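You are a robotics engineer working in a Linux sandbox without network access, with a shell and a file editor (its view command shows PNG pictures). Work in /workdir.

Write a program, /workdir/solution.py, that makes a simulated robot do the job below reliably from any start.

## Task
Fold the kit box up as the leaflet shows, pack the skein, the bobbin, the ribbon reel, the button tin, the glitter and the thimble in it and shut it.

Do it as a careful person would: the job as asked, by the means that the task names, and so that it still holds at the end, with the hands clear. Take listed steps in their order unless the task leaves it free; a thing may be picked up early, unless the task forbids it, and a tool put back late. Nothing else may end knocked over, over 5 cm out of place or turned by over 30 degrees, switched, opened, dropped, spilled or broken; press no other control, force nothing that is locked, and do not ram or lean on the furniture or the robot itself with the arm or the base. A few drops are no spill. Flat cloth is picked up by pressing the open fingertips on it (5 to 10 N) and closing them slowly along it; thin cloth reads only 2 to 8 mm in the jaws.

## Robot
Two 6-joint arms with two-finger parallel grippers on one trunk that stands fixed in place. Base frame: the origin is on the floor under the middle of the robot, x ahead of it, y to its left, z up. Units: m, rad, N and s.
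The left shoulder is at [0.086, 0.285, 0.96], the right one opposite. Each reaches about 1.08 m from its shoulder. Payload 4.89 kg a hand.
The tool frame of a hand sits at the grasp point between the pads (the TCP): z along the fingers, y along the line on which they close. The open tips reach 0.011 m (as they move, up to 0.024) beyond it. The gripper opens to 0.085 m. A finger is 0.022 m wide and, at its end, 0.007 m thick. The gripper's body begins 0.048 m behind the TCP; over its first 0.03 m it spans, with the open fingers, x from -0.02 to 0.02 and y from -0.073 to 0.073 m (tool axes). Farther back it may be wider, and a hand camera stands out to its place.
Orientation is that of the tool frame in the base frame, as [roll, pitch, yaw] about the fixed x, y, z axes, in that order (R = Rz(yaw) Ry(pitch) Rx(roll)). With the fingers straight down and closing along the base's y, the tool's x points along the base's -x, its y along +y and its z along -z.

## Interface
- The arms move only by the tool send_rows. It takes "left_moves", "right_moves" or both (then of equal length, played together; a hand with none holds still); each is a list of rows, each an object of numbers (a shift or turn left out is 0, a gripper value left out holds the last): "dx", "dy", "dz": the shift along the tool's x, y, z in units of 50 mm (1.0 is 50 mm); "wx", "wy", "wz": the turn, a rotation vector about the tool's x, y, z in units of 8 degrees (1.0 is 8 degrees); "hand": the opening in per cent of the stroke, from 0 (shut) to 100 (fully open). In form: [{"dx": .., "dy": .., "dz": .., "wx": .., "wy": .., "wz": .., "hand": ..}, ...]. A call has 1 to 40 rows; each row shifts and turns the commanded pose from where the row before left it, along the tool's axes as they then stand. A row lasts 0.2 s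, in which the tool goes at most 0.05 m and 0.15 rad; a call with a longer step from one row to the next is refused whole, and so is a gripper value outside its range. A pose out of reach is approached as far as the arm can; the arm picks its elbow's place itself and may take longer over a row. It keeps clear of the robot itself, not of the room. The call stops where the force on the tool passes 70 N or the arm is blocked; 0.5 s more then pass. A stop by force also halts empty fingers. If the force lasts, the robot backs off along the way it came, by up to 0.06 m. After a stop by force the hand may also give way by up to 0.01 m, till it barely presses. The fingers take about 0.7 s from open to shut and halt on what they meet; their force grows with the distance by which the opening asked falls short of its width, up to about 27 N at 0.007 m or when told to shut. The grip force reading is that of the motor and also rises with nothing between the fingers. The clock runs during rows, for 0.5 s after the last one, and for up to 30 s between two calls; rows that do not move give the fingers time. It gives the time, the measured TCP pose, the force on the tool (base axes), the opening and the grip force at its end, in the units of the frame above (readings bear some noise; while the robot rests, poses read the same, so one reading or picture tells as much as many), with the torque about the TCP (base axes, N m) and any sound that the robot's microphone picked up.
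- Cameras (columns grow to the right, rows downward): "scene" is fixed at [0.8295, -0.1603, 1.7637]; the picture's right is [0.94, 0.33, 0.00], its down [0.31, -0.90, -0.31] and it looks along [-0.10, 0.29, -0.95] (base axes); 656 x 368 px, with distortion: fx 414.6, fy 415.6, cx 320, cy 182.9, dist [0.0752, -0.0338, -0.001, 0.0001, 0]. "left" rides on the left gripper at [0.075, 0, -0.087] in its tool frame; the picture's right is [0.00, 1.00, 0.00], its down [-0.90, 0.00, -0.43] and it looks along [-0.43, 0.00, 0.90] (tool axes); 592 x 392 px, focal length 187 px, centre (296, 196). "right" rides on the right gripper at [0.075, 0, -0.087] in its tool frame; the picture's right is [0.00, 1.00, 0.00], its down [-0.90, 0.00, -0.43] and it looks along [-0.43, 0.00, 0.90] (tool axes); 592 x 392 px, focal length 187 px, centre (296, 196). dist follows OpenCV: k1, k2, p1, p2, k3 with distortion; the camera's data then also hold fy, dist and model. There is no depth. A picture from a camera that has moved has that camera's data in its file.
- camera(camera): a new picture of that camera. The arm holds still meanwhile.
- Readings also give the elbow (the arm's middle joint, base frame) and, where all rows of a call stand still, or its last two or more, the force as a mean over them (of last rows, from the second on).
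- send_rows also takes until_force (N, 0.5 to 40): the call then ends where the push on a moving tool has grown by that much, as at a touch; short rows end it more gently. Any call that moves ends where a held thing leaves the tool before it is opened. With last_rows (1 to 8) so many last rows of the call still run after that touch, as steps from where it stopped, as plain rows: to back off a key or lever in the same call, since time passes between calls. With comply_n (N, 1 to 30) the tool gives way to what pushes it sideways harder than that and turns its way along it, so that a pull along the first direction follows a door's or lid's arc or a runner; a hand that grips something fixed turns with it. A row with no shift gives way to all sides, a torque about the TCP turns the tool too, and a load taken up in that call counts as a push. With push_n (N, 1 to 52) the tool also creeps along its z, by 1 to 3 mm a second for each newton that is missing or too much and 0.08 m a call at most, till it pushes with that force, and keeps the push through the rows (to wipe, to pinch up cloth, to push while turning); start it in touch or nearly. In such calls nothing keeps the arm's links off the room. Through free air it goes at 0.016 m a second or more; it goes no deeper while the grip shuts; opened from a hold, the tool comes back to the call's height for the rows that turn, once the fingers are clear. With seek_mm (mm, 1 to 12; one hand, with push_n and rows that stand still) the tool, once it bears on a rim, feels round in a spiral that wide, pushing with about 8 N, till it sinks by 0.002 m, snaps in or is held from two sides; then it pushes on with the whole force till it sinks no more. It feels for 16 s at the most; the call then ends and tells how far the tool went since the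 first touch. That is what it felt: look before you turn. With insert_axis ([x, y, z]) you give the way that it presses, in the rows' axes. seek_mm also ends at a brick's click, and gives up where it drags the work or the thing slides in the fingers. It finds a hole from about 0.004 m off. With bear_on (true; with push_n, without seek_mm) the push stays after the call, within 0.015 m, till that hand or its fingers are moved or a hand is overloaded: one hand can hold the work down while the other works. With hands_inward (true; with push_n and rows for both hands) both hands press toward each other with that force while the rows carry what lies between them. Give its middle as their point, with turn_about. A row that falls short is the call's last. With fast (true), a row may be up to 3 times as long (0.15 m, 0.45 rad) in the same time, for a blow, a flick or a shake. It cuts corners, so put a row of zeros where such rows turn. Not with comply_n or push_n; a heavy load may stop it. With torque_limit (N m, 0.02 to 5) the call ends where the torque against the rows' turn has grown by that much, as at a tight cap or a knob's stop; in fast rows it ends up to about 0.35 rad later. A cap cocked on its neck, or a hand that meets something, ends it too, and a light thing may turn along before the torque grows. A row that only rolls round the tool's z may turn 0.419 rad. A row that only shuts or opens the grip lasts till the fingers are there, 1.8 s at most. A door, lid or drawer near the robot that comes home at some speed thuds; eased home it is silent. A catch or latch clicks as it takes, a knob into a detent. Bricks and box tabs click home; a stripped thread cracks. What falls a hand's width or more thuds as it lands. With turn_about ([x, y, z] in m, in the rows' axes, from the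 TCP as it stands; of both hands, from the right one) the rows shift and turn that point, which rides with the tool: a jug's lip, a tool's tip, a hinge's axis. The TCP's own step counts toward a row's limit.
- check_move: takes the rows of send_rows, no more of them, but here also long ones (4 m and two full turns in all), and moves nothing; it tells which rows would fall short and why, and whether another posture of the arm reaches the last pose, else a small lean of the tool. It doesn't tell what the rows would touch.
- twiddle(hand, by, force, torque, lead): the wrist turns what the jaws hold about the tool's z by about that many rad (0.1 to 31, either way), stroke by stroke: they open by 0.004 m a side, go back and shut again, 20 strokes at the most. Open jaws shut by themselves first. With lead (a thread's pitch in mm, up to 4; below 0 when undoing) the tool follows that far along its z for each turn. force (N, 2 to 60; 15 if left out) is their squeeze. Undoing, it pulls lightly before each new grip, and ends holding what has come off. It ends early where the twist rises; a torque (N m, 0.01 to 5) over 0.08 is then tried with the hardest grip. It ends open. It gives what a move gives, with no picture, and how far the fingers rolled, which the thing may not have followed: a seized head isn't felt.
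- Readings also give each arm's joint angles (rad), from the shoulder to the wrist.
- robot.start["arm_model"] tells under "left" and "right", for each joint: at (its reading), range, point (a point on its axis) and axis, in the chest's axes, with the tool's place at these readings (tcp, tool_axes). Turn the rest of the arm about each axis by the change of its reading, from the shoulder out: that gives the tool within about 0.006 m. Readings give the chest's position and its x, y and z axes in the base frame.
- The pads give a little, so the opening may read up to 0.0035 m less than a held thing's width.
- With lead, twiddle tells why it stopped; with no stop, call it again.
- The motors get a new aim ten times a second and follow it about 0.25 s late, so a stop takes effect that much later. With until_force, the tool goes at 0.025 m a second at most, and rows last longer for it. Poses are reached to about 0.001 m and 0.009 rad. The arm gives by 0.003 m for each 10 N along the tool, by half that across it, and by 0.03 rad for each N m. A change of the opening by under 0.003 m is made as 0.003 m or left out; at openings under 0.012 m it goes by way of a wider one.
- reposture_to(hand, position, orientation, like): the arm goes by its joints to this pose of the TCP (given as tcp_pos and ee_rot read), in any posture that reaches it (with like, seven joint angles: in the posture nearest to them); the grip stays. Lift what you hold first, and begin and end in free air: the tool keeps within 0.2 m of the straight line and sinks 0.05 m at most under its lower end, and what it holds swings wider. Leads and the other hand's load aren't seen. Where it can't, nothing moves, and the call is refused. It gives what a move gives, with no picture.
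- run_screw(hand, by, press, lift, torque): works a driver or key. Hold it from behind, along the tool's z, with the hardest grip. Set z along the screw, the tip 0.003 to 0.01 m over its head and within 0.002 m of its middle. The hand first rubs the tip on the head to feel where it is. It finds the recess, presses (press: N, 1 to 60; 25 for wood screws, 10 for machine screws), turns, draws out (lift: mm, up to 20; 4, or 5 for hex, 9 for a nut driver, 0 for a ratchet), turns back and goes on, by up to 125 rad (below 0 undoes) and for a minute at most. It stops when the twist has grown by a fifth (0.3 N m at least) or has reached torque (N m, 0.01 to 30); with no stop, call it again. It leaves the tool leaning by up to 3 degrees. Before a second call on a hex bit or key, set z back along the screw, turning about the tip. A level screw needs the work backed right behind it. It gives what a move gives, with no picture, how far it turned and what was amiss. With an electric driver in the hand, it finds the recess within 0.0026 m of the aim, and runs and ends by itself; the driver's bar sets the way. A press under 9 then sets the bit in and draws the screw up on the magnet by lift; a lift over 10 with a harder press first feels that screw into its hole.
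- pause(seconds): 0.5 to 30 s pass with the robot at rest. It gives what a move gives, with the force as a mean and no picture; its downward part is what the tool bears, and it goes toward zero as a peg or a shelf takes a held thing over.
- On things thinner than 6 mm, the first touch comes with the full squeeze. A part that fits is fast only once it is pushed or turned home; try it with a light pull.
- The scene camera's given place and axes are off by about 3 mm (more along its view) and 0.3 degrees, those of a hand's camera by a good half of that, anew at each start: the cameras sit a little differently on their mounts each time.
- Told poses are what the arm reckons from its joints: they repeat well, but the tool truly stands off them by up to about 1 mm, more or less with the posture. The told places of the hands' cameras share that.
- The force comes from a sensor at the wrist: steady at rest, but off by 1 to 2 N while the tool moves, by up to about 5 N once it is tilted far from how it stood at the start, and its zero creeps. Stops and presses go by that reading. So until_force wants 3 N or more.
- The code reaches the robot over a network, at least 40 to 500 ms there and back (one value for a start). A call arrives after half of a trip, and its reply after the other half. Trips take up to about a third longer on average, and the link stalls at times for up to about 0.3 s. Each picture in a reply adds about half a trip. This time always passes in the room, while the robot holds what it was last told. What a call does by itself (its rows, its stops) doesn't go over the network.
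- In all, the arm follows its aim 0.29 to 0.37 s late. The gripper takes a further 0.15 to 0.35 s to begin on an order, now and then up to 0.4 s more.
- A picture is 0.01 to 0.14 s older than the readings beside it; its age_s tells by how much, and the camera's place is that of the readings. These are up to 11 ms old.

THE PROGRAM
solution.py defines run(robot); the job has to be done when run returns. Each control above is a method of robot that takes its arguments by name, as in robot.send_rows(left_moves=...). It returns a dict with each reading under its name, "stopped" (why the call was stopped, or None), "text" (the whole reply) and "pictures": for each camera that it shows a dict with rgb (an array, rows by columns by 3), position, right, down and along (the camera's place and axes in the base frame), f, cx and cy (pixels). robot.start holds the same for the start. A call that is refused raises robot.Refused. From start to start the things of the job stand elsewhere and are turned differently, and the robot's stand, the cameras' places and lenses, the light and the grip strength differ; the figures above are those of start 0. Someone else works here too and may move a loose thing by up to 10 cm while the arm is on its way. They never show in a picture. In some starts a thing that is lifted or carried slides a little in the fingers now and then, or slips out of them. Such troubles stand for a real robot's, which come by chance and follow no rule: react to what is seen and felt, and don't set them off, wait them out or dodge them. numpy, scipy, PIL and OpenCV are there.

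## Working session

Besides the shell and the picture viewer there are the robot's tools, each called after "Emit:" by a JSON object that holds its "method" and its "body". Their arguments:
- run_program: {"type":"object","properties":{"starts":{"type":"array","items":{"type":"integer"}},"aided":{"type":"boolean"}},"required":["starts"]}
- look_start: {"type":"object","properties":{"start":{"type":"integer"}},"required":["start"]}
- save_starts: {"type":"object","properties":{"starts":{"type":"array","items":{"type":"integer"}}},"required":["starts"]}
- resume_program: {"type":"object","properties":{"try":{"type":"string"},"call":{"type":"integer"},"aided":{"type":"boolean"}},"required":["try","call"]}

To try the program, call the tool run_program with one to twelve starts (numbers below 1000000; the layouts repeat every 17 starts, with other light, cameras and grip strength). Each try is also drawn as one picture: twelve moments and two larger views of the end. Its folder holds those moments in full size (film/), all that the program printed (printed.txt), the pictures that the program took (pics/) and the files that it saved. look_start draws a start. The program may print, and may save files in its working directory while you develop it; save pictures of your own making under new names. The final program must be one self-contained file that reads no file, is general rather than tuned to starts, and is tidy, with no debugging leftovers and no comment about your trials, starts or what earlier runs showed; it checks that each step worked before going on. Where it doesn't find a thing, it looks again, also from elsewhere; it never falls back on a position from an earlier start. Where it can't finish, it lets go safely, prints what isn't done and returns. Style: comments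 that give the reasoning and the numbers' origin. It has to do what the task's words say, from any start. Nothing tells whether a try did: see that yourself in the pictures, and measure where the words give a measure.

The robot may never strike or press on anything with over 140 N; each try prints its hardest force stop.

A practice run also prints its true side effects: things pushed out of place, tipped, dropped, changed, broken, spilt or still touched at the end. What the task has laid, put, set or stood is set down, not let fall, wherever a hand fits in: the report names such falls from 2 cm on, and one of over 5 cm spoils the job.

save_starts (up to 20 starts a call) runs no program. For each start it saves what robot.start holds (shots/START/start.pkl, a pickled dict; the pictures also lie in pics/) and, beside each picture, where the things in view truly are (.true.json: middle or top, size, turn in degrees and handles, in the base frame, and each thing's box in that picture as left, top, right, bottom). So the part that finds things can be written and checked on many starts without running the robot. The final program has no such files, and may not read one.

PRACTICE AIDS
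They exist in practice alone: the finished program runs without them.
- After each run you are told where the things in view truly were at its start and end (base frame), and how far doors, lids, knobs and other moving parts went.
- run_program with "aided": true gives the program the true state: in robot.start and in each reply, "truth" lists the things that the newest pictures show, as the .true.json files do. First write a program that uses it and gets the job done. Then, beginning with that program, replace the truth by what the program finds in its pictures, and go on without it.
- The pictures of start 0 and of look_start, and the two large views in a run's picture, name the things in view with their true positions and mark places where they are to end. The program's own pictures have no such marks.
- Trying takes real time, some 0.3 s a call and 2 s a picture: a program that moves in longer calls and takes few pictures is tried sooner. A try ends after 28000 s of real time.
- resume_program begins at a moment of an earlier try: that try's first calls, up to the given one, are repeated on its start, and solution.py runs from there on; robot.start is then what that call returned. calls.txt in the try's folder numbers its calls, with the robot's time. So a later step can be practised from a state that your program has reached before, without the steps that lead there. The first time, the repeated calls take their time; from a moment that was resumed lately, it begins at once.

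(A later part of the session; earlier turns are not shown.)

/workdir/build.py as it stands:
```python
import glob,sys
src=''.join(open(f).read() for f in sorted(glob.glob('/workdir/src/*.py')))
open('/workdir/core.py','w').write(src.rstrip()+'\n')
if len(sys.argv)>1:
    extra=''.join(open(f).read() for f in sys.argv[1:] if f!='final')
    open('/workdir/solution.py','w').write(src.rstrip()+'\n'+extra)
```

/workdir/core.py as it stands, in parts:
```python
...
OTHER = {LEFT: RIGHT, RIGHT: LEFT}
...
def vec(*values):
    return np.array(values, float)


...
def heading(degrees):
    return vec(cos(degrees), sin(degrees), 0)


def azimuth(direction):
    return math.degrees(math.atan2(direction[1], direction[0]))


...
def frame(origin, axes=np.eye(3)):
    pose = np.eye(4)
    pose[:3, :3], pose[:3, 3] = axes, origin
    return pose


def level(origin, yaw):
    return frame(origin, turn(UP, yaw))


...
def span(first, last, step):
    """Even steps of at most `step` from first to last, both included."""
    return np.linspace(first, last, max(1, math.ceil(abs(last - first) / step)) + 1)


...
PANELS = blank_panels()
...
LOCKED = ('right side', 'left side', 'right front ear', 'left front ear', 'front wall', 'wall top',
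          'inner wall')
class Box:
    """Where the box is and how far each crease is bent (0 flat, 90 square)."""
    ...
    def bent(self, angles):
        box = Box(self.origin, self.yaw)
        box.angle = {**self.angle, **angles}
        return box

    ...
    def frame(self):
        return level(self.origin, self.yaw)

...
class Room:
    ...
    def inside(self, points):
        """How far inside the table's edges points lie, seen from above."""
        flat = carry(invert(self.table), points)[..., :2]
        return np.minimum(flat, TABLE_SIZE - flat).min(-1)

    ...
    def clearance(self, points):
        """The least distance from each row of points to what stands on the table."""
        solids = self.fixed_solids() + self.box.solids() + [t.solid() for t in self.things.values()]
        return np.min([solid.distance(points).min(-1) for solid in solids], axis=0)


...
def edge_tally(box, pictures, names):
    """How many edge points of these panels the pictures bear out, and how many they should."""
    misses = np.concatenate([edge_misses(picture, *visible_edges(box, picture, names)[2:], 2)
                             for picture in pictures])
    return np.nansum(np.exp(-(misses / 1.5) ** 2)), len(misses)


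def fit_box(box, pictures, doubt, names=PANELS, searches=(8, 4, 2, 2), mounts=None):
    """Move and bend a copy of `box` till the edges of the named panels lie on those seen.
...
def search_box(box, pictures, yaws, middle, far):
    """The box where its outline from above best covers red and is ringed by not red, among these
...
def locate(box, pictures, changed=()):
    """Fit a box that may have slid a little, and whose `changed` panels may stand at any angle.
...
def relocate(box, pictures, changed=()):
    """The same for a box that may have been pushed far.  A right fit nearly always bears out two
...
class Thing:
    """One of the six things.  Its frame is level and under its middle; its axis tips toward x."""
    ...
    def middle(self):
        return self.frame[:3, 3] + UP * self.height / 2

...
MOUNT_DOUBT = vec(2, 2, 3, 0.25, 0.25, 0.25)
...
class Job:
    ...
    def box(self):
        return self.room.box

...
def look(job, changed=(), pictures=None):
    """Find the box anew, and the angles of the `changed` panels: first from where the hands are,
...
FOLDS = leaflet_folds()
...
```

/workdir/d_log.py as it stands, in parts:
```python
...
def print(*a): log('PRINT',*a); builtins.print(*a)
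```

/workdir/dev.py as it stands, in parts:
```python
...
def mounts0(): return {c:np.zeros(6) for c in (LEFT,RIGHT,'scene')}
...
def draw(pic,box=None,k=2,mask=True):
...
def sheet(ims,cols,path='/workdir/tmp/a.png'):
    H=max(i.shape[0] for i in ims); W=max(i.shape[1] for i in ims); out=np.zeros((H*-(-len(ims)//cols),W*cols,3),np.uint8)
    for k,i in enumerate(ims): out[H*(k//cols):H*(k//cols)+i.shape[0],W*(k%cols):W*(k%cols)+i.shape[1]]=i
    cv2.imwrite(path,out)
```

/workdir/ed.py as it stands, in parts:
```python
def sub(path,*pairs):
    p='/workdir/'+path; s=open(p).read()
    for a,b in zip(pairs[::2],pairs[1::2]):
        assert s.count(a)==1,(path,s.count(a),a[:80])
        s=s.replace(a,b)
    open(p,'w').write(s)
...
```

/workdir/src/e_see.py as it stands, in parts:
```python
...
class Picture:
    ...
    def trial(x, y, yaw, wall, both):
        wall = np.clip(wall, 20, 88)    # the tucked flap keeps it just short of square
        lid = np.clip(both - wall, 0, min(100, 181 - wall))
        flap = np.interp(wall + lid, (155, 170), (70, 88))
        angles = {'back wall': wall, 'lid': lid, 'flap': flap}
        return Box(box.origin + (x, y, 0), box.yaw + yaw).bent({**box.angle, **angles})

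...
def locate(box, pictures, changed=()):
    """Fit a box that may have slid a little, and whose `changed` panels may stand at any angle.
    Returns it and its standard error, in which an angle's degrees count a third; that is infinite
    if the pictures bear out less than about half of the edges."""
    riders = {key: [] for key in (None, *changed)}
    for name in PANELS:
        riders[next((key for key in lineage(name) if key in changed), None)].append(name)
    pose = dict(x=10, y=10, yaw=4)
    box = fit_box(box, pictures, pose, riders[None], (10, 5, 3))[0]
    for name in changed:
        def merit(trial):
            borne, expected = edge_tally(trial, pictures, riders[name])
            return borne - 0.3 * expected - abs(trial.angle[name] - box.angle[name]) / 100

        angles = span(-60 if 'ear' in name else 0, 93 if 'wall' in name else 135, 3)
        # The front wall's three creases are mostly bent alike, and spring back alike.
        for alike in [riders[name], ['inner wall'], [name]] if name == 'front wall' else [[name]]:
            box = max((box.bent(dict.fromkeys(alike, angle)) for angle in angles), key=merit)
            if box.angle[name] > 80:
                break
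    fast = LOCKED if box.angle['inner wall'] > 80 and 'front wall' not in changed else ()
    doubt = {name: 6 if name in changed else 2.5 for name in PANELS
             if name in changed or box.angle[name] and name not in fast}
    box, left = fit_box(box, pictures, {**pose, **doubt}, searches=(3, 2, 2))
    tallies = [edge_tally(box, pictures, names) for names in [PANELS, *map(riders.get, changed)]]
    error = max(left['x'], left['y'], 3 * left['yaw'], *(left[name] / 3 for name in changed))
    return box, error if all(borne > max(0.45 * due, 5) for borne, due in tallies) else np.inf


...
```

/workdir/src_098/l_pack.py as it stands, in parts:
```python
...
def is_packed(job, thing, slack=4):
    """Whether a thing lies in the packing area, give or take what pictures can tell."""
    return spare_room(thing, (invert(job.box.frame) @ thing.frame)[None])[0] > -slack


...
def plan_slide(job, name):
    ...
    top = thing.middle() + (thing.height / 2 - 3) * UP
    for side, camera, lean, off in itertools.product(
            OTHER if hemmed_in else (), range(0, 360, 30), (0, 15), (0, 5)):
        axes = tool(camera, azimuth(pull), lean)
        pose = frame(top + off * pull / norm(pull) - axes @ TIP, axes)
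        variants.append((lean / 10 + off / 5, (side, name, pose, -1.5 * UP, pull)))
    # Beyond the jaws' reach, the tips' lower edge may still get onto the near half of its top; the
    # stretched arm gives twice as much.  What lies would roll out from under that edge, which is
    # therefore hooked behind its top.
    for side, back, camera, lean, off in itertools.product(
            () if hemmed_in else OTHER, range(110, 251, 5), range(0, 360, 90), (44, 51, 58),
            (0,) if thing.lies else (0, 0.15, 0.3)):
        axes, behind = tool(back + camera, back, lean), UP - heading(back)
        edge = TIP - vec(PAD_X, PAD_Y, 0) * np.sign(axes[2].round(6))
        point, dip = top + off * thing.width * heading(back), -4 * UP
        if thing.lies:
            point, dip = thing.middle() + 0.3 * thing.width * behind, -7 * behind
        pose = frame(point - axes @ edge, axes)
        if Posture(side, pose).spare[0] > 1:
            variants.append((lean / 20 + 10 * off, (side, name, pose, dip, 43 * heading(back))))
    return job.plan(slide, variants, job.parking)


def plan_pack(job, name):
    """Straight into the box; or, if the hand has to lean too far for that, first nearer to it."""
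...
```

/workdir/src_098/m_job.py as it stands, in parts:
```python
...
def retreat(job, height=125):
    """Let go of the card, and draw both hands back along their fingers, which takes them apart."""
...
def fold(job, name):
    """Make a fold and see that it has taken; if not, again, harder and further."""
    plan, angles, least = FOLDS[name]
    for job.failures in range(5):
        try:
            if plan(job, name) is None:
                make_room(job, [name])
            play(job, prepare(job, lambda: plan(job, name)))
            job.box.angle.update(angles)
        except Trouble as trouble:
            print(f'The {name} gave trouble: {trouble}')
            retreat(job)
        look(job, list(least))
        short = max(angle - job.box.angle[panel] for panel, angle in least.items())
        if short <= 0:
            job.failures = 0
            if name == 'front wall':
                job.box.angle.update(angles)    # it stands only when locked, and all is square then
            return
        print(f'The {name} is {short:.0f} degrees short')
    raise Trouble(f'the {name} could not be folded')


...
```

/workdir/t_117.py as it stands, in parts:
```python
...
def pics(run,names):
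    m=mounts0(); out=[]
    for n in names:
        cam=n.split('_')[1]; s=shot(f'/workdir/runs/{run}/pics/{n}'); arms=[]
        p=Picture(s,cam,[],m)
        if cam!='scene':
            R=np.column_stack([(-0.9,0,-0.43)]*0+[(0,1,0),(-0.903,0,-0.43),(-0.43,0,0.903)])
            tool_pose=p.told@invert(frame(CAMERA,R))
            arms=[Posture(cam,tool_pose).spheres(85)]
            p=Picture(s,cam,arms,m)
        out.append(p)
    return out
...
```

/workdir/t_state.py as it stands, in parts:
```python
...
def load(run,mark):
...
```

```bash
cd /workdir && export OMP_NUM_THREADS=1 OPENBLAS_NUM_THREADS=1 && cat > e.py <<'E'
from ed import *
sub('src/e_see.py',"""        angles = span(-60 if 'ear' in name else 0, 93 if 'wall' in name else 135, 3)
        # The front wall's three creases are mostly bent alike, and spring back alike.
""","""        angles = span(-60 if 'ear' in name else 0, 93 if 'wall' in name else 135, 3)
        if name == 'front wall' and box.angle[name] < 80:
            angles = angles[angles < 72]    # from above, a wall that is not locked may look so
        # The front wall's three creases are mostly bent alike, and spring back alike.
""")
sub('src/m_job.py',"""    plan, angles, least = FOLDS[name]
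    for job.failures""","""    (plan, angles, least), clicks = FOLDS[name], job.hands.clicks
    for job.failures""",
"""            retreat(job)
        look(job, list(least))
""","""            retreat(job)
        if name == 'front wall':
            # Its tabs click as they lock; if not, its creases have sprung back to 0.58 of square.
            job.box.angle.update(angles if job.hands.clicks > clicks
                                 else dict.fromkeys(LOCKED[-3:], 52))
        look(job, list(least))
""")
E
python e.py && python build.py && ls runs/098_start107/pics | grep png | sed -n 30,60p | tr '\n' ' '; cat runs/098_start107/printed.txt | cut -c1-200; sed -n 176,200p runs/098_start107/calls.txt | tr '\n' ';'; grep -l "front wall gave trouble\|front wall is" runs/*/printed.txt
```

```text
128_right.png 139_left.png 140_right.png 143_left.png 144_right.png 156_left.png 157_right.png 160_left.png 161_right.png 171_left.png 172_right.png 176_left.png 177_right.png 187_left.png 188_right.png 191_left.png 192_right.png 222_left.png 223_right.png 225_left.png 226_scene.png 228_left.png 231_left.png 232_right.png 250_left.png 251_right.png 254_left.png 255_right.png 274_left.png 275_right.png 279_left.png The right side is 81 degrees short
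The front wall gave trouble: stopped in row 8 (right hand): the force on the tool passed its limit at 70 N (the readings are from after the stop)
The skein gave trouble: it met something on the way down
The skein gave trouble: the box was not seen well enough
The skein gave trouble: the box was not seen well enough
The skein gave trouble: the box was not seen well enough
The skein gave trouble: the box was not seen well enough
The skein gave trouble: the box was not seen well enough
The skein gave trouble: the box was not seen well enough
The skein gave trouble: the box was not seen well enough
The skein gave trouble: the box was not seen well enough
The skein gave trouble: the box was not seen well enough
Stopped: the skein could not be packed.
Not done: pack the skein, pack the bobbin, pack the ribbon reel, pack the button tin, pack the glitter, pack the thimble, count the contents, shut the lid.
176 355.5 s send_rows;177 356.5 s send_rows;178 360.1 s pause;179 362.4 s send_rows;180 364.2 s send_rows;181 368.9 s send_rows;182 370.2 s send_rows;183 372.4 s send_rows;184 373.8 s send_rows;185 375.9 s send_rows;186 378.1 s send_rows;187 380.7 s send_rows;188 380.8 s camera;189 380.9 s camera;190 384.7 s send_rows;191 384.8 s camera;192 386.2 s camera;193 387.9 s send_rows;194 388.0 s camera;195 396.2 s send_rows;196 398.8 s send_rows;197 398.9 s camera;198 399.0 s camera;199 400.4 s send_rows;200 401.8 s send_rows;runs/045_start16/printed.txt
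runs/051_start16/printed.txt
runs/054_start3/printed.txt
runs/054_start5/printed.txt
runs/054_start6/printed.txt
runs/060_start17/printed.txt
runs/061_start17/printed.txt
runs/064_start17/printed.txt
runs/065_start17/printed.txt
runs/066_start17/printed.txt
runs/067_start17/printed.txt
runs/071_start36/printed.txt
runs/074_start51/printed.txt
runs/093_start96/printed.txt
runs/098_start107/printed.txt
```

```bash
cd /workdir && for r in 045_start16 051_start16 054_start3 054_start5 054_start6 060_start17 071_start36 074_start51 093_start96; do echo "== $r"; grep -B2 "PRINT The front wall is" runs/$r/log.txt | grep locate | sed 's/.*locate//' | sed 's/rs=[^|]*fw=/ fw=/; s/tilt.*fw=/ fw=/' | cut -c1-170; done; export OMP_NUM_THREADS=1 OPENBLAS_NUM_THREADS=1; cat > t_107.py <<'E'
from t_117 import *
import os
run='098_start107'
names=sorted(n[:-4] for n in os.listdir(f'runs/{run}/pics') if n.endswith('png'))
def pics2(run,names,m):
    out=pics(run,names)
    for p in out: p.mounts=m
    return out
m=mounts0()
S=pics2(run,names[:8],m)
box=search_box(Box((0,0,740),0),S[:3],range(-180,180,4),vec(600,100),560)
box=fit_box(box,S[:3],dict(x=20,y=20,yaw=5),mounts=MOUNT_DOUBT)[0]
box=fit_box(box,S,dict(x=5,y=5,yaw=1),mounts=MOUNT_DOUBT)[0]
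for n in list(FOLDS)[:6]: box=box.bent(FOLDS[n].angles)
P=pics2(run,['191_left','192_right'],m)
box=search_box(box,P,range(-60,60,3),vec(600,100),400); box,e=locate(box,P); print(box.origin,box.yaw,e)
A=pics2(run,['222_left','223_right','225_left','226_scene','228_left'],m)
def ln(b): return f"{b.origin.round(0)} {b.yaw:.1f} "+' '.join('%.0f'%b.angle[k] for k in LOCKED)
for prior in (52,89):
  for P in (A[:2],A[:3],A):
    b,e=relocate(box.bent(dict.fromkeys(LOCKED[-3:],prior)),P,['front wall']); print(prior,len(P),ln(b),'%.1f'%e,np.round(edge_tally(b,P,PANELS)),np.round(edge_tally(b,P,LOCKED[-3:])))
    if prior==52: keep=b
sheet([draw(p,keep,1) for p in A],2)
E
python t_107.py
```

```text
== 045_start16
 5 False ['475/1106', '8/60'] est@[631.  223.7 739.7] 25.3  fw=38 wt=36 iw=36 | true@[25.2 -0.5] -0.3  fw=51 wt=7 iw=74
 5 True ['1071/1270', '24/40'] est@[654.5 234.6 739.7] 25.2  fw=47 wt=42 iw=43 | true@[-0.7 -0.3] -0.2  fw=51 wt=7 iw=74
 5 False ['51/636', '0/0'] est@[603.1 208.8 739.7] -19.7  fw=92 wt=93 iw=93 | true@[-48.7  23.2] -6.3  fw=40 wt=6 iw=64
 5 True ['826/946', '41/77'] est@[566.  247.5 739.7] -25.8  fw=39 wt=35 iw=36 | true@[-0.7 -0.9] -0.2  fw=40 wt=6 iw=64
== 051_start16
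 3 True ['626/749', '6/9'] est@[636.3 225.6 739.7] 24.8  fw=54 wt=53 iw=23 | true@[-0.5 -0.4] 0.2  fw=52 wt=51 iw=28
== 054_start3
 5 False ['392/744', '0/0'] est@[608.1  95.1 739.7] -1.0  fw=84 wt=84 iw=84 | true@[-26.1  -0.6] 0.0  fw=52 wt=36 iw=24
 5 True ['815/1023', '21/49'] est@[582.7  95.7 739.7] -1.0  fw=52 wt=51 iw=10 | true@[-0.7 -0.7] 0.0  fw=52 wt=36 iw=24
== 054_start5
 5 False ['471/800', '0/0'] est@[610.7 -95.2 739.9] -18.6  fw=84 wt=84 iw=84 | true@[-25.    0.3] -0.4  fw=52 wt=40 iw=21
 5 True ['869/1039', '34/54'] est@[587.2 -86.9 739.9] -18.5  fw=52 wt=50 iw=11 | true@[-0.2 -0.2] -0.5  fw=52 wt=40 iw=21
 5 False ['478/764', '0/0'] est@[585.3 -80.6 739.9] -17.0  fw=83 wt=81 iw=81 | true@[-23.5   0.8] -0.0  fw=52 wt=44 iw=21
 5 True ['879/1016', '29/42'] est@[563.1 -73.6 739.9] -16.9  fw=53 wt=49 iw=14 | true@[-0.3  0.6] -0.1  fw=52 wt=44 iw=21
== 054_start6
 5 False ['440/808', '0/0'] est@[606.2 147.2 739.5] -1.5  fw=84 wt=84 iw=84 | true@[-25.1  -1.8] -0.5  fw=51 wt=39 iw=22
 5 True ['886/1046', '30/55'] est@[581.5 147.5 739.5] -1.5  fw=53 wt=49 iw=9 | true@[-0.5 -1.6] -0.5  fw=51 wt=39 iw=22
== 060_start17
 2 True ['323/377', '3/4'] est@[588.9 101.8 739.9] -0.1  fw=51 wt=51 iw=45 | true@[-0.9 -1.8] 0.1  fw=48 wt=49 iw=49
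== 071_start36
 2 True ['594/694', '14/29'] est@[625.2 359.2 740. ] 8.8 rs=89 rfe=93 rbe=91 ls=89 lfe=91 lbe=93 | true@[-0.3 -0.2] 0.2 tilt0 rs=89 rfe=94 rbe=91 ls=89 lfe=92 lbe=92
 2 True ['595/692', '14/28'] est@[625.3 359.2 740. ] 8.8 rs=89 rfe=93 rbe=92 ls=89 lfe=91 lbe=93 | true@[-0.3 -0.2] 0.2 tilt0 rs=89 rfe=94 rbe=91 ls=89 lfe=92 lbe=92
 2 True ['593/692', '14/28'] est@[625.3 359.2 740. ] 8.8 rs=89 rfe=93 rbe=92 ls=89 lfe=91 lbe=93 | true@[-0.3 -0.2] 0.2 tilt0 rs=89 rfe=94 rbe=91 ls=89 lfe=92 lbe=92
 2 True ['594/692', '14/28'] est@[625.2 359.2 740. ] 8.8 rs=89 rfe=93 rbe=92 ls=89 lfe=91 lbe=93 | true@[-0.3 -0.2] 0.2 tilt0 rs=89 rfe=94 rbe=91 ls=89 lfe=92 lbe=92
 2 True ['593/692', '14/28'] est@[625.2 359.2 740. ] 8.8 rs=89 rfe=93 rbe=92 ls=89 lfe=91 lbe=93 | true@[-0.3 -0.2] 0.2 tilt0 rs=89 rfe=94 rbe=91 ls=89 lfe=92 lbe=92
== 074_start51
 5 inf ['547/746', '0/0'] est@[603.3 102.9 739.5] -1.3  fw=97 wt=87 iw=87 | true@[-0.2 -1.9] 0.3  fw=50 wt=57 iw=37
 5 0.2 ['822/967', '4/4'] est@[603.9 102.1 739.5] -1.5  fw=54 wt=54 iw=36 | true@[-0.8 -1.1] 0.5  fw=50 wt=57 iw=37
== 093_start96
 5 0.2 ['1001/1199', '9/13'] est@[575.2 371.8 739.4] 10.1  fw=54 wt=55 iw=36 | true@[-1.2  0.5] -0.1  fw=50 iw=37
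[ 613.2  -102.26  740.  ] -20.09546766831629 0.26736172021359256
52 2 [ 613. -104.  740.] -19.8 92 88 90 91 70 69 69 inf [165. 320.] [ 35. 126.]
52 3 [ 613. -105.  740.] -19.8 92 88 90 91 70 69 69 inf [247. 431.] [ 63. 169.]
52 5 [ 632. -110.  740.] -19.8 91 90 89 89 56 53 34 0.2 [ 787. 1272.] [317. 435.]
89 2 [ 614. -104.  740.] -19.8 91 89 90 91 78 78 42 2.2 [159. 229.] [33. 51.]
89 3 [ 619. -105.  740.] -19.7 90 90 91 91 45 45 45 inf [328. 620.] [118. 274.]
89 5 [ 632. -110.  740.] -19.8 91 90 89 89 56 53 34 0.2 [ 786. 1272.] [317. 435.]
```

View /workdir/tmp/a.png

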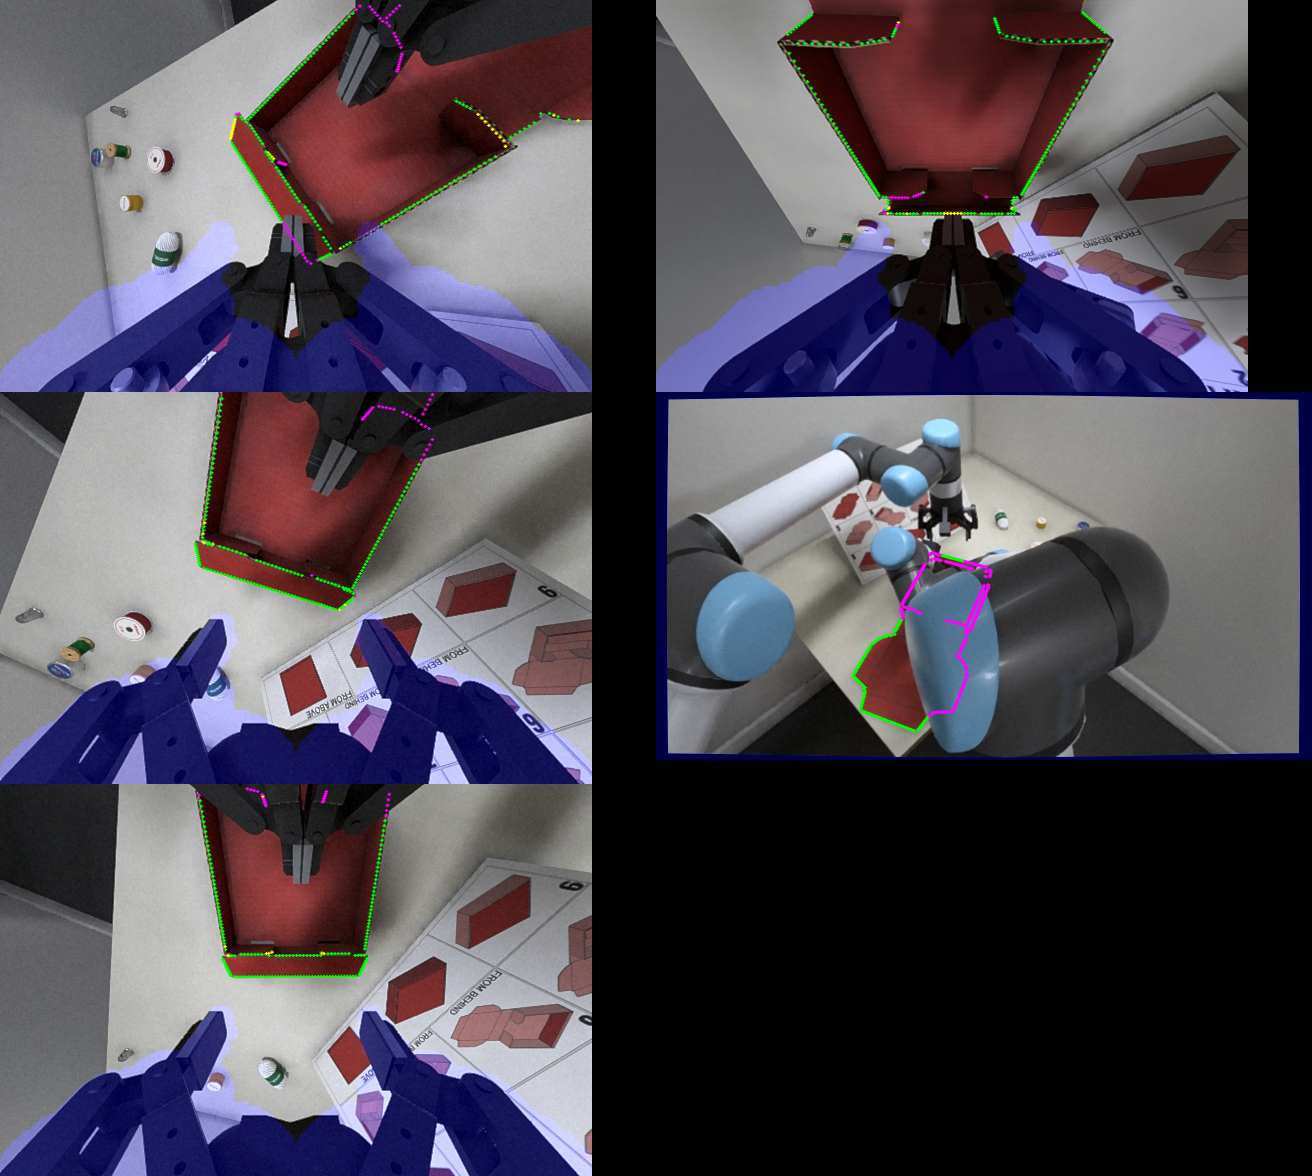

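```bash
cd /workdir && export OMP_NUM_THREADS=1 OPENBLAS_NUM_THREADS=1 && cat > e.py <<'E'
from ed import *
sub('src/e_see.py',"""            angles = angles[angles < 72]    # from above, a wall that is not locked may look so
""","""            # Unlocked, it springs back; but it would pass for the upright wall of a shifted box.
            angles = angles[angles < 62]
""")
sub('src/l_pack.py',"""    # therefore hooked behind its top.
    for side, back, camera, lean, off in itertools.product(
            () if hemmed_in else OTHER, range(110, 251, 5), range(0, 360, 90), (44, 51, 58),
            (0,) if thing.lies else (0, 0.15, 0.3)):
""","""    # therefore hooked behind its top.
    backs = [back for back in range(110, 251, 5) if without.room.clearance(
        thing.middle() + span(13, 43, 10)[:, None] * heading(back)) > thing.width / 2]
    for side, back, camera, lean, off in itertools.product(
            () if is_packed(job, thing, 30) else OTHER, backs, range(0, 360, 90), (44, 51, 58),
            (0,) if thing.lies else (0, 0.15, 0.3)):
""")
E
python e.py && python build.py && python t_107.py && cat runs/098_start108/printed.txt | cut -c1-200 && ls runs | grep -E "_start(6|23|40|57|74|91)$" && cat > t_reach8.py <<'E'
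from t_state import *
import time,sys
j=load('084_start74','pack the skein'); j.hands.live=False
print(j.box.origin,j.box.yaw,j.room.table[:3,3],azimuth(j.room.table[:3,0]),{n:t.frame[:2,3].round() for n,t in j.room.things.items()})
name='bobbin'
for x,y in ((1100,175),(1110,175),(1119,175),(1125,175),(1119,130),(1110,230)):
    j.room.things[name]=Thing(name,level(vec(x,y,740.2),0),0); t=time.time()
    print('inside %.0f'%j.room.inside(vec(x,y,740)),end=' ')
    try:
        w=plan_pack(j,name); g=w.arguments[2]; z=g[:3,2] if w.script is slide else (j.room.things[name].frame@g)[:3,2]
        print(x,y,w.script.__name__,w.arguments[0],'cost %.1f'%w.cost,'lean %.0f'%np.degrees(np.arccos(-z[2])),'gap %.0f spare %.2f'%(w.trial.least,w.trial.spare),g[:3,3].round(),w.arguments[-1] if w.script is slide else '','%.1fs'%(time.time()-t))
    except NoWay as e: print(x,y,e,'%.1fs'%(time.time()-t))
E
python t_reach8.py
```

```text
[ 613.2  -102.26  740.  ] -20.09546766831629 0.26736172021359256
52 2 [ 613. -103.  740.] -19.6 91 89 90 91 58 57 18 inf [169. 370.] [ 39. 151.]
52 3 [ 618. -106.  740.] -19.7 91 89 90 90 60 58 4 inf [284. 606.] [ 76. 260.]
52 5 [ 632. -110.  740.] -19.8 91 90 89 89 56 53 34 0.2 [ 787. 1272.] [317. 435.]
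89 2 [ 614. -104.  740.] -19.8 91 89 90 91 78 78 42 2.2 [159. 229.] [33. 51.]
89 3 [ 619. -105.  740.] -19.7 90 90 91 91 45 45 45 inf [328. 620.] [118. 274.]
89 5 [ 632. -110.  740.] -19.8 91 90 89 89 56 53 34 0.2 [ 786. 1272.] [317. 435.]
The bobbin gave trouble: the left jaws hold nothing
The bobbin gave trouble: the arms have no way to do it
The bobbin gave trouble: the arms have no way to do it
The bobbin gave trouble: the arms have no way to do it
The bobbin gave trouble: the arms have no way to do it
The bobbin gave trouble: the arms have no way to do it
The bobbin gave trouble: the arms have no way to do it
The bobbin gave trouble: the arms have no way to do it
The bobbin gave trouble: the arms have no way to do it
The bobbin gave trouble: the arms have no way to do it
Stopped: the bobbin could not be packed.
Not done: pack the bobbin, pack the ribbon reel, pack the button tin, pack the glitter, pack the thimble, count the contents, shut the lid.
054_start6
056_start6
058_start6
060_start23
074_start57
084_start74
085_start74
086_start74
087_start74
088_start74
089_start74
090_start91
[619.62 151.28 739.8 ] -1.755569336538675 [230.07  45.41 739.8 ] -0.08661950942900098 {'bobbin': array([1038.,  134.]), 'ribbon reel': array([964., 363.]), 'button tin': array([842.,  73.]), 'glitter': array([968., 151.]), 'thimble': array([865., 171.]), 'skein': array([621., 183.])}
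inside 42 1100 175 fetch left cost 12.8 lean 52 gap 15 spare 2.27 [-14.   6.  31.]  6.5s
inside 32 1110 175 fetch left cost 14.0 lean 52 gap 14 spare 1.52 [-14.   6.  31.]  1.5s
inside 23 1119 175 slide left cost 7.0 lean 51 gap 26 spare 1.51 [1098.  183.  785.] [-40.41  14.71   0.  ] 1.0s
inside 17 1125 175 the arms have no way to do it 0.7s
inside 23 1119 130 the arms have no way to do it 0.7s
inside 32 1110 230 fetch left cost 11.0 lean 45 gap 28 spare 1.77 [-13.   1.  32.]  3.1s
```

```bash
cd /workdir && awk 'length>100' src/*.py; python build.py final && python -m pyflakes solution.py 2>/dev/null | head; python -c "import ast;ast.parse(open('solution.py').read())" && cp -r src src_100 && cp solution.py solution_100.py
```

```text
(no output)
```

Emit:
{"method": "run_program", "body": {"starts": [118,119,120,121,122,123,124,125,126,127,128,129]}}

```text
start 118: the program ran to its end; ended at 725 s after 391 calls; force stops 0; side effects: none; picture: runs/100_start118/film.png
truly, at the start (base frame, m): kit box middle [0.617, 0.22, 0.741], turned 117.0 degrees; skein middle [0.99, 0.381, 0.756], turned 103.0 degrees; kit box inside top [0.615, 0.219, 0.743], turned 117.0 degrees; bobbin middle [0.831, 0.401, 0.753], turned 69.0 degrees; ribbon reel middle [1.043, 0.114, 0.749], turned 134.0 degrees; button tin middle [0.893, 0.241, 0.75], turned -65.0 degrees; glitter middle [0.905, 0.427, 0.752], turned -152.0 degrees; thimble middle [0.836, 0.118, 0.751], turned -77.0 degrees; kit box left back ear middle [0.571, 0.065, 0.741], turned to 0.0 degrees (shut 90.0, open 0.0); leaflet middle [0.645, 0.545, 0.873], turned -1.0 degrees; kit box right back ear middle [0.464, 0.272, 0.741], turned to 0.0 degrees (shut 90.0, open 0.0); kit box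 right side middle [0.563, 0.324, 0.741], turned to 0.0 degrees (shut 90.0, open 0.0); kit box left side middle [0.671, 0.116, 0.741], turned to 0.0 degrees (shut 90.0, open 0.0); kit box left lid wing middle [0.468, 0.023, 0.741], turned to 0.0 degrees (shut 90.0, open 0.0); kit box right lid wing middle [0.37, 0.212, 0.741], turned to 0.0 degrees (shut 90.0, open 0.0); kit box right front ear middle [0.662, 0.376, 0.741], turned to -0.0 degrees (shut 90.0, open 0.0)
truly, at the end (base frame, m): kit box inside top [0.632, 0.227, 0.743], turned 118.0 degrees; kit box wall top middle [0.707, 0.267, 0.792], turned to 93.2 degrees (shut 90.0, open 0.0); kit box lid middle [0.627, 0.225, 0.792], turned to 92.6 degrees (shut 90.0, open 0.0); kit box inner wall middle [0.704, 0.265, 0.767], turned to 86.0 degrees (shut 90.0, open 0.0); kit box front wall middle [0.71, 0.268, 0.767], turned to 89.5 degrees (shut 90.0, open 0.0); kit box right lid wing middle [0.589, 0.303, 0.772], turned to 89.8 degrees (shut 90.0, open 0.0); kit box right side middle [0.591, 0.309, 0.767], turned to 89.9 degrees (shut 90.0, open 0.0); kit box left lid wing middle [0.67, 0.149, 0.772], turned to 90.9 degrees (shut 90.0, open 0.0); kit box left side middle [0.676, 0.147, 0.767], turned to 89.9 degrees (shut 90.0, open 0.0); kit box back wall middle [0.556, 0.187, 0.767], turned to 87.6 degrees (shut 90.0, open 0.0); leaflet middle [0.645, 0.545, 0.873], turned -1.0 degrees
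truly, parts that move: kit box left back ear turns from 90 (shut) to 0 (open) degrees: 0 at the start, -74 to 159.2 on the way, 90.2 at the end; kit box right back ear turns from 90 (shut) to 0 (open) degrees: 0 at the start, -72.5 to 160 on the way, 90.1 at the end; kit box right side turns from 90 (shut) to 0 (open) degrees: 0 at the start, 0 to 159.1 on the way, 89.9 at the end; kit box left side turns from 90 (shut) to 0 (open) degrees: 0 at the start, 0 to 159.6 on the way, 89.9 at the end; kit box left lid wing turns from 90 (shut) to 0 (open) degrees: 0 at the start, 0 to 156.9 on the way, 90.9 at the end; kit box right lid wing turns from 90 (shut) to 0 (open) degrees: 0 at the start, 0 to 157.2 on the way, 89.8 at the end; kit box right front ear turns from 90 (shut) to 0 (open) degrees: -0 at the start, -72.5 to 160.2 on the way, 89.6 at the end; kit box back wall turns from 90 (shut) to 0 (open) degrees: -0 at the start, -0.1 to 90.5 on the way, 87.6 at the end
The box is folded, packed and shut.

start 119: the program ran to its end; ended at 880 s after 481 calls; force stops 0; side effects: none; picture: runs/100_start119/film.png
truly, at the start (base frame, m): kit box middle [0.626, 0.231, 0.741], turned 103.0 degrees; skein middle [1.079, 0.239, 0.756], turned -86.0 degrees; kit box inside top [0.625, 0.231, 0.743], turned 103.0 degrees; bobbin middle [0.88, 0.362, 0.753], turned 143.0 degrees; ribbon reel middle [1.035, 0.065, 0.749], turned 67.0 degrees; button tin middle [0.951, 0.15, 0.75], turned -91.0 degrees; glitter middle [0.825, 0.07, 0.752], turned -24.0 degrees; thimble middle [1.004, 0.141, 0.751], turned 42.0 degrees; leaflet middle [0.735, 0.502, 0.873], turned 2.0 degrees; kit box right side middle [0.6, 0.345, 0.741], turned to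 0.0 degrees (shut 90.0, open 0.0); kit box right front ear middle [0.71, 0.371, 0.741], turned to -0.0 degrees (shut 90.0, open 0.0); kit box right back ear middle [0.491, 0.32, 0.741], turned to 0.0 degrees (shut 90.0, open 0.0); kit box left back ear middle [0.544, 0.092, 0.741], turned to 0.0 degrees (shut 90.0, open 0.0); kit box left lid wing middle [0.433, 0.077, 0.741], turned to 0.0 degrees (shut 90.0, open 0.0); kit box front wall middle [0.736, 0.257, 0.741], turned to -0.0 degrees (shut 90.0, open 0.0); kit box wall top middle [0.764, 0.263, 0.741], turned to -0.0 degrees (shut 90.0, open 0.0)
truly, at the end (base frame, m): kit box inside top [0.594, 0.098, 0.743], turned 86.0 degrees; kit box wall top middle [0.679, 0.092, 0.792], turned to 92.5 degrees (shut 90.0, open 0.0); kit box lid middle [0.589, 0.098, 0.792], turned to 92.3 degrees (shut 90.0, open 0.0); kit box inner wall middle [0.675, 0.093, 0.767], turned to 86.7 degrees (shut 90.0, open 0.0); kit box front wall middle [0.682, 0.092, 0.767], turned to 89.5 degrees (shut 90.0, open 0.0); kit box right lid wing middle [0.598, 0.184, 0.773], turned to 91.0 degrees (shut 90.0, open 0.0); kit box right side middle [0.601, 0.189, 0.767], turned to 89.9 degrees (shut 90.0, open 0.0); kit box left lid wing middle [0.587, 0.011, 0.773], turned to 89.4 degrees (shut 90.0, open 0.0); kit box left side middle [0.59, 0.006, 0.767], turned to 89.9 degrees (shut 90.0, open 0.0); kit box back wall middle [0.508, 0.103, 0.767], turned to 87.7 degrees (shut 90.0, open 0.0); leaflet middle [0.735, 0.502, 0.873], turned 2.0 degrees
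truly, parts that move: kit box right side turns from 90 (shut) to 0 (open) degrees: 0 at the start, 0 to 159.4 on the way, 89.9 at the end; kit box right front ear turns from 90 (shut) to 0 (open) degrees: -0 at the start, -73.6 to 160.3 on the way, 89.6 at the end; kit box right back ear turns from 90 (shut) to 0 (open) degrees: 0 at the start, -73.6 to 162 on the way, 91.6 at the end; kit box left back ear turns from 90 (shut) to 0 (open) degrees: 0 at the start, -73 to 162 on the way, 91.5 at the end; kit box left lid wing turns from 90 (shut) to 0 (open) degrees: 0 at the start, -0.2 to 157.8 on the way, 89.4 at the end; kit box front wall turns from 90 (shut) to 0 (open) degrees: -0 at the start, -0.1 to 90.6 on the way, 89.5 at the end; kit box wall top turns from 90 (shut) to 0 (open) degrees: -0 at the start, -0 to 97 on the way, 92.5 at the end; kit box back wall turns from 90 (shut) to 0 (open) degrees: -0 at the start, -0.1 to 90.5 on the way, 87.7 at the end
The left wing is 82 degrees short
The box is folded, packed and shut.

start 120: the program ran to its end; ended at 887 s after 420 calls; force stops 0; side effects: none; picture: runs/100_start120/film.png
truly, at the start (base frame, m): kit box middle [0.568, 0.358, 0.741], turned 86.0 degrees; skein middle [0.978, 0.419, 0.756], turned -134.0 degrees; kit box inside top [0.566, 0.359, 0.743], turned 86.0 degrees; bobbin middle [1.035, 0.231, 0.753], turned 42.0 degrees; ribbon reel middle [0.863, 0.223, 0.749], turned 67.0 degrees; button tin middle [0.846, 0.441, 0.75], turned -95.0 degrees; glitter middle [0.884, 0.356, 0.752], turned 25.0 degrees; thimble middle [0.828, 0.34, 0.751], turned -145.0 degrees; kit box right back ear middle [0.463, 0.482, 0.741], turned to 0.0 degrees (shut 90.0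, open 0.0); kit box right lid wing middle [0.352, 0.479, 0.741], turned to 0.0 degrees (shut 90.0, open 0.0); kit box back wall middle [0.456, 0.365, 0.741], turned to -0.0 degrees (shut 90.0, open 0.0); kit box lid middle [0.349, 0.372, 0.741], turned to 0.0 degrees (shut 90.0, open 0.0); kit box right side middle [0.575, 0.475, 0.741], turned to 0.0 degrees (shut 90.0, open 0.0); kit box lid flap middle [0.247, 0.378, 0.741], turned to 0.0 degrees (shut 90.0, open 0.0); kit box left side middle [0.561, 0.241, 0.741], turned to 0.0 degrees (shut 90.0, open 0.0); kit box left lid wing middle [0.339, 0.265, 0.741], turned to 0.0 degrees (shut 90.0, open 0.0)
truly, at the end (base frame, m): kit box inside top [0.523, 0.301, 0.743], turned 141.0 degrees; kit box wall top middle [0.576, 0.367, 0.792], turned to 92.3 degrees (shut 90.0, open 0.0); kit box lid middle [0.52, 0.297, 0.792], turned to 92.7 degrees (shut 90.0, open 0.0); kit box inner wall middle [0.574, 0.364, 0.767], turned to 86.9 degrees (shut 90.0, open 0.0); kit box front wall middle [0.578, 0.37, 0.767], turned to 89.5 degrees (shut 90.0, open 0.0); kit box right lid wing middle [0.455, 0.353, 0.772], turned to 92.7 degrees (shut 90.0, open 0.0); kit box right side middle [0.453, 0.36, 0.767], turned to 89.6 degrees (shut 90.0, open 0.0); kit box left lid wing middle [0.59, 0.245, 0.772], turned to 89.7 degrees (shut 90.0, open 0.0); kit box left side middle [0.595, 0.245, 0.767], turned to 89.9 degrees (shut 90.0, open 0.0); kit box back wall middle [0.469, 0.234, 0.767], turned to 87.6 degrees (shut 90.0, open 0.0); leaflet middle [0.673, 0.725, 0.873], turned 2.0 degrees
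truly, parts that move: kit box right back ear turns from 90 (shut) to 0 (open) degrees: 0 at the start, -75.3 to 159.6 on the way, 90.3 at the end; kit box right lid wing turns from 90 (shut) to 0 (open) degrees: 0 at the start, 0 to 159.1 on the way, 92.7 at the end; kit box back wall turns from 90 (shut) to 0 (open) degrees: -0 at the start, -0.2 to 90.5 on the way, 87.6 at the end; kit box lid turns from 90 (shut) to 0 (open) degrees: 0 at the start, -1.9 to 92.7 on the way, 92.7 at the end; kit box right side turns from 90 (shut) to 0 (open) degrees: 0 at the start, 0 to 160 on the way, 89.6 at the end; kit box lid flap turns from 90 (shut) to 0 (open) degrees: 0 at the start, 0 to 123.8 on the way, 87 at the end; kit box left side turns from 90 (shut) to 0 (open) degrees: 0 at the start, 0 to 159.8 on the way, 89.9 at the end; kit box left lid wing turns from 90 (shut) to 0 (open) degrees: 0 at the start, -2.6 to 157.2 on the way, 89.7 at the end
The box is folded, packed and shut.

start 121: the program ran to its end; ended at 923 s after 426 calls; force stops 0; side effects: none; picture: runs/100_start121/film.png
truly, at the start (base frame, m): kit box middle [0.621, 0.356, 0.741], turned 99.0 degrees; skein middle [0.895, 0.447, 0.756], turned 60.0 degrees; kit box inside top [0.62, 0.356, 0.743], turned 99.0 degrees; bobbin middle [0.984, 0.354, 0.753], turned -179.0 degrees; ribbon reel middle [1.022, 0.235, 0.749], turned 56.0 degrees; button tin middle [0.899, 0.318, 0.75], turned 69.0 degrees; glitter middle [0.912, 0.226, 0.752], turned -30.0 degrees; thimble middle [0.857, 0.191, 0.751], turned -17.0 degrees; kit box right lid wing middle [0.385, 0.427, 0.741], turned to 0.0 degrees (shut 90.0, open 0.0); kit box right back ear middle [0.493,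 0.454, 0.741], turned to 0.0 degrees (shut 90.0, open 0.0); kit box lid middle [0.405, 0.322, 0.741], turned to 0.0 degrees (shut 90.0, open 0.0); kit box back wall middle [0.51, 0.339, 0.741], turned to -0.0 degrees (shut 90.0, open 0.0); kit box left back ear middle [0.529, 0.223, 0.741], turned to 0.0 degrees (shut 90.0, open 0.0); kit box lid flap middle [0.304, 0.306, 0.741], turned to 0.0 degrees (shut 90.0, open 0.0); kit box left side middle [0.64, 0.241, 0.741], turned to 0.0 degrees (shut 90.0, open 0.0); kit box left lid wing middle [0.418, 0.216, 0.741], turned to 0.0 degrees (shut 90.0, open 0.0)
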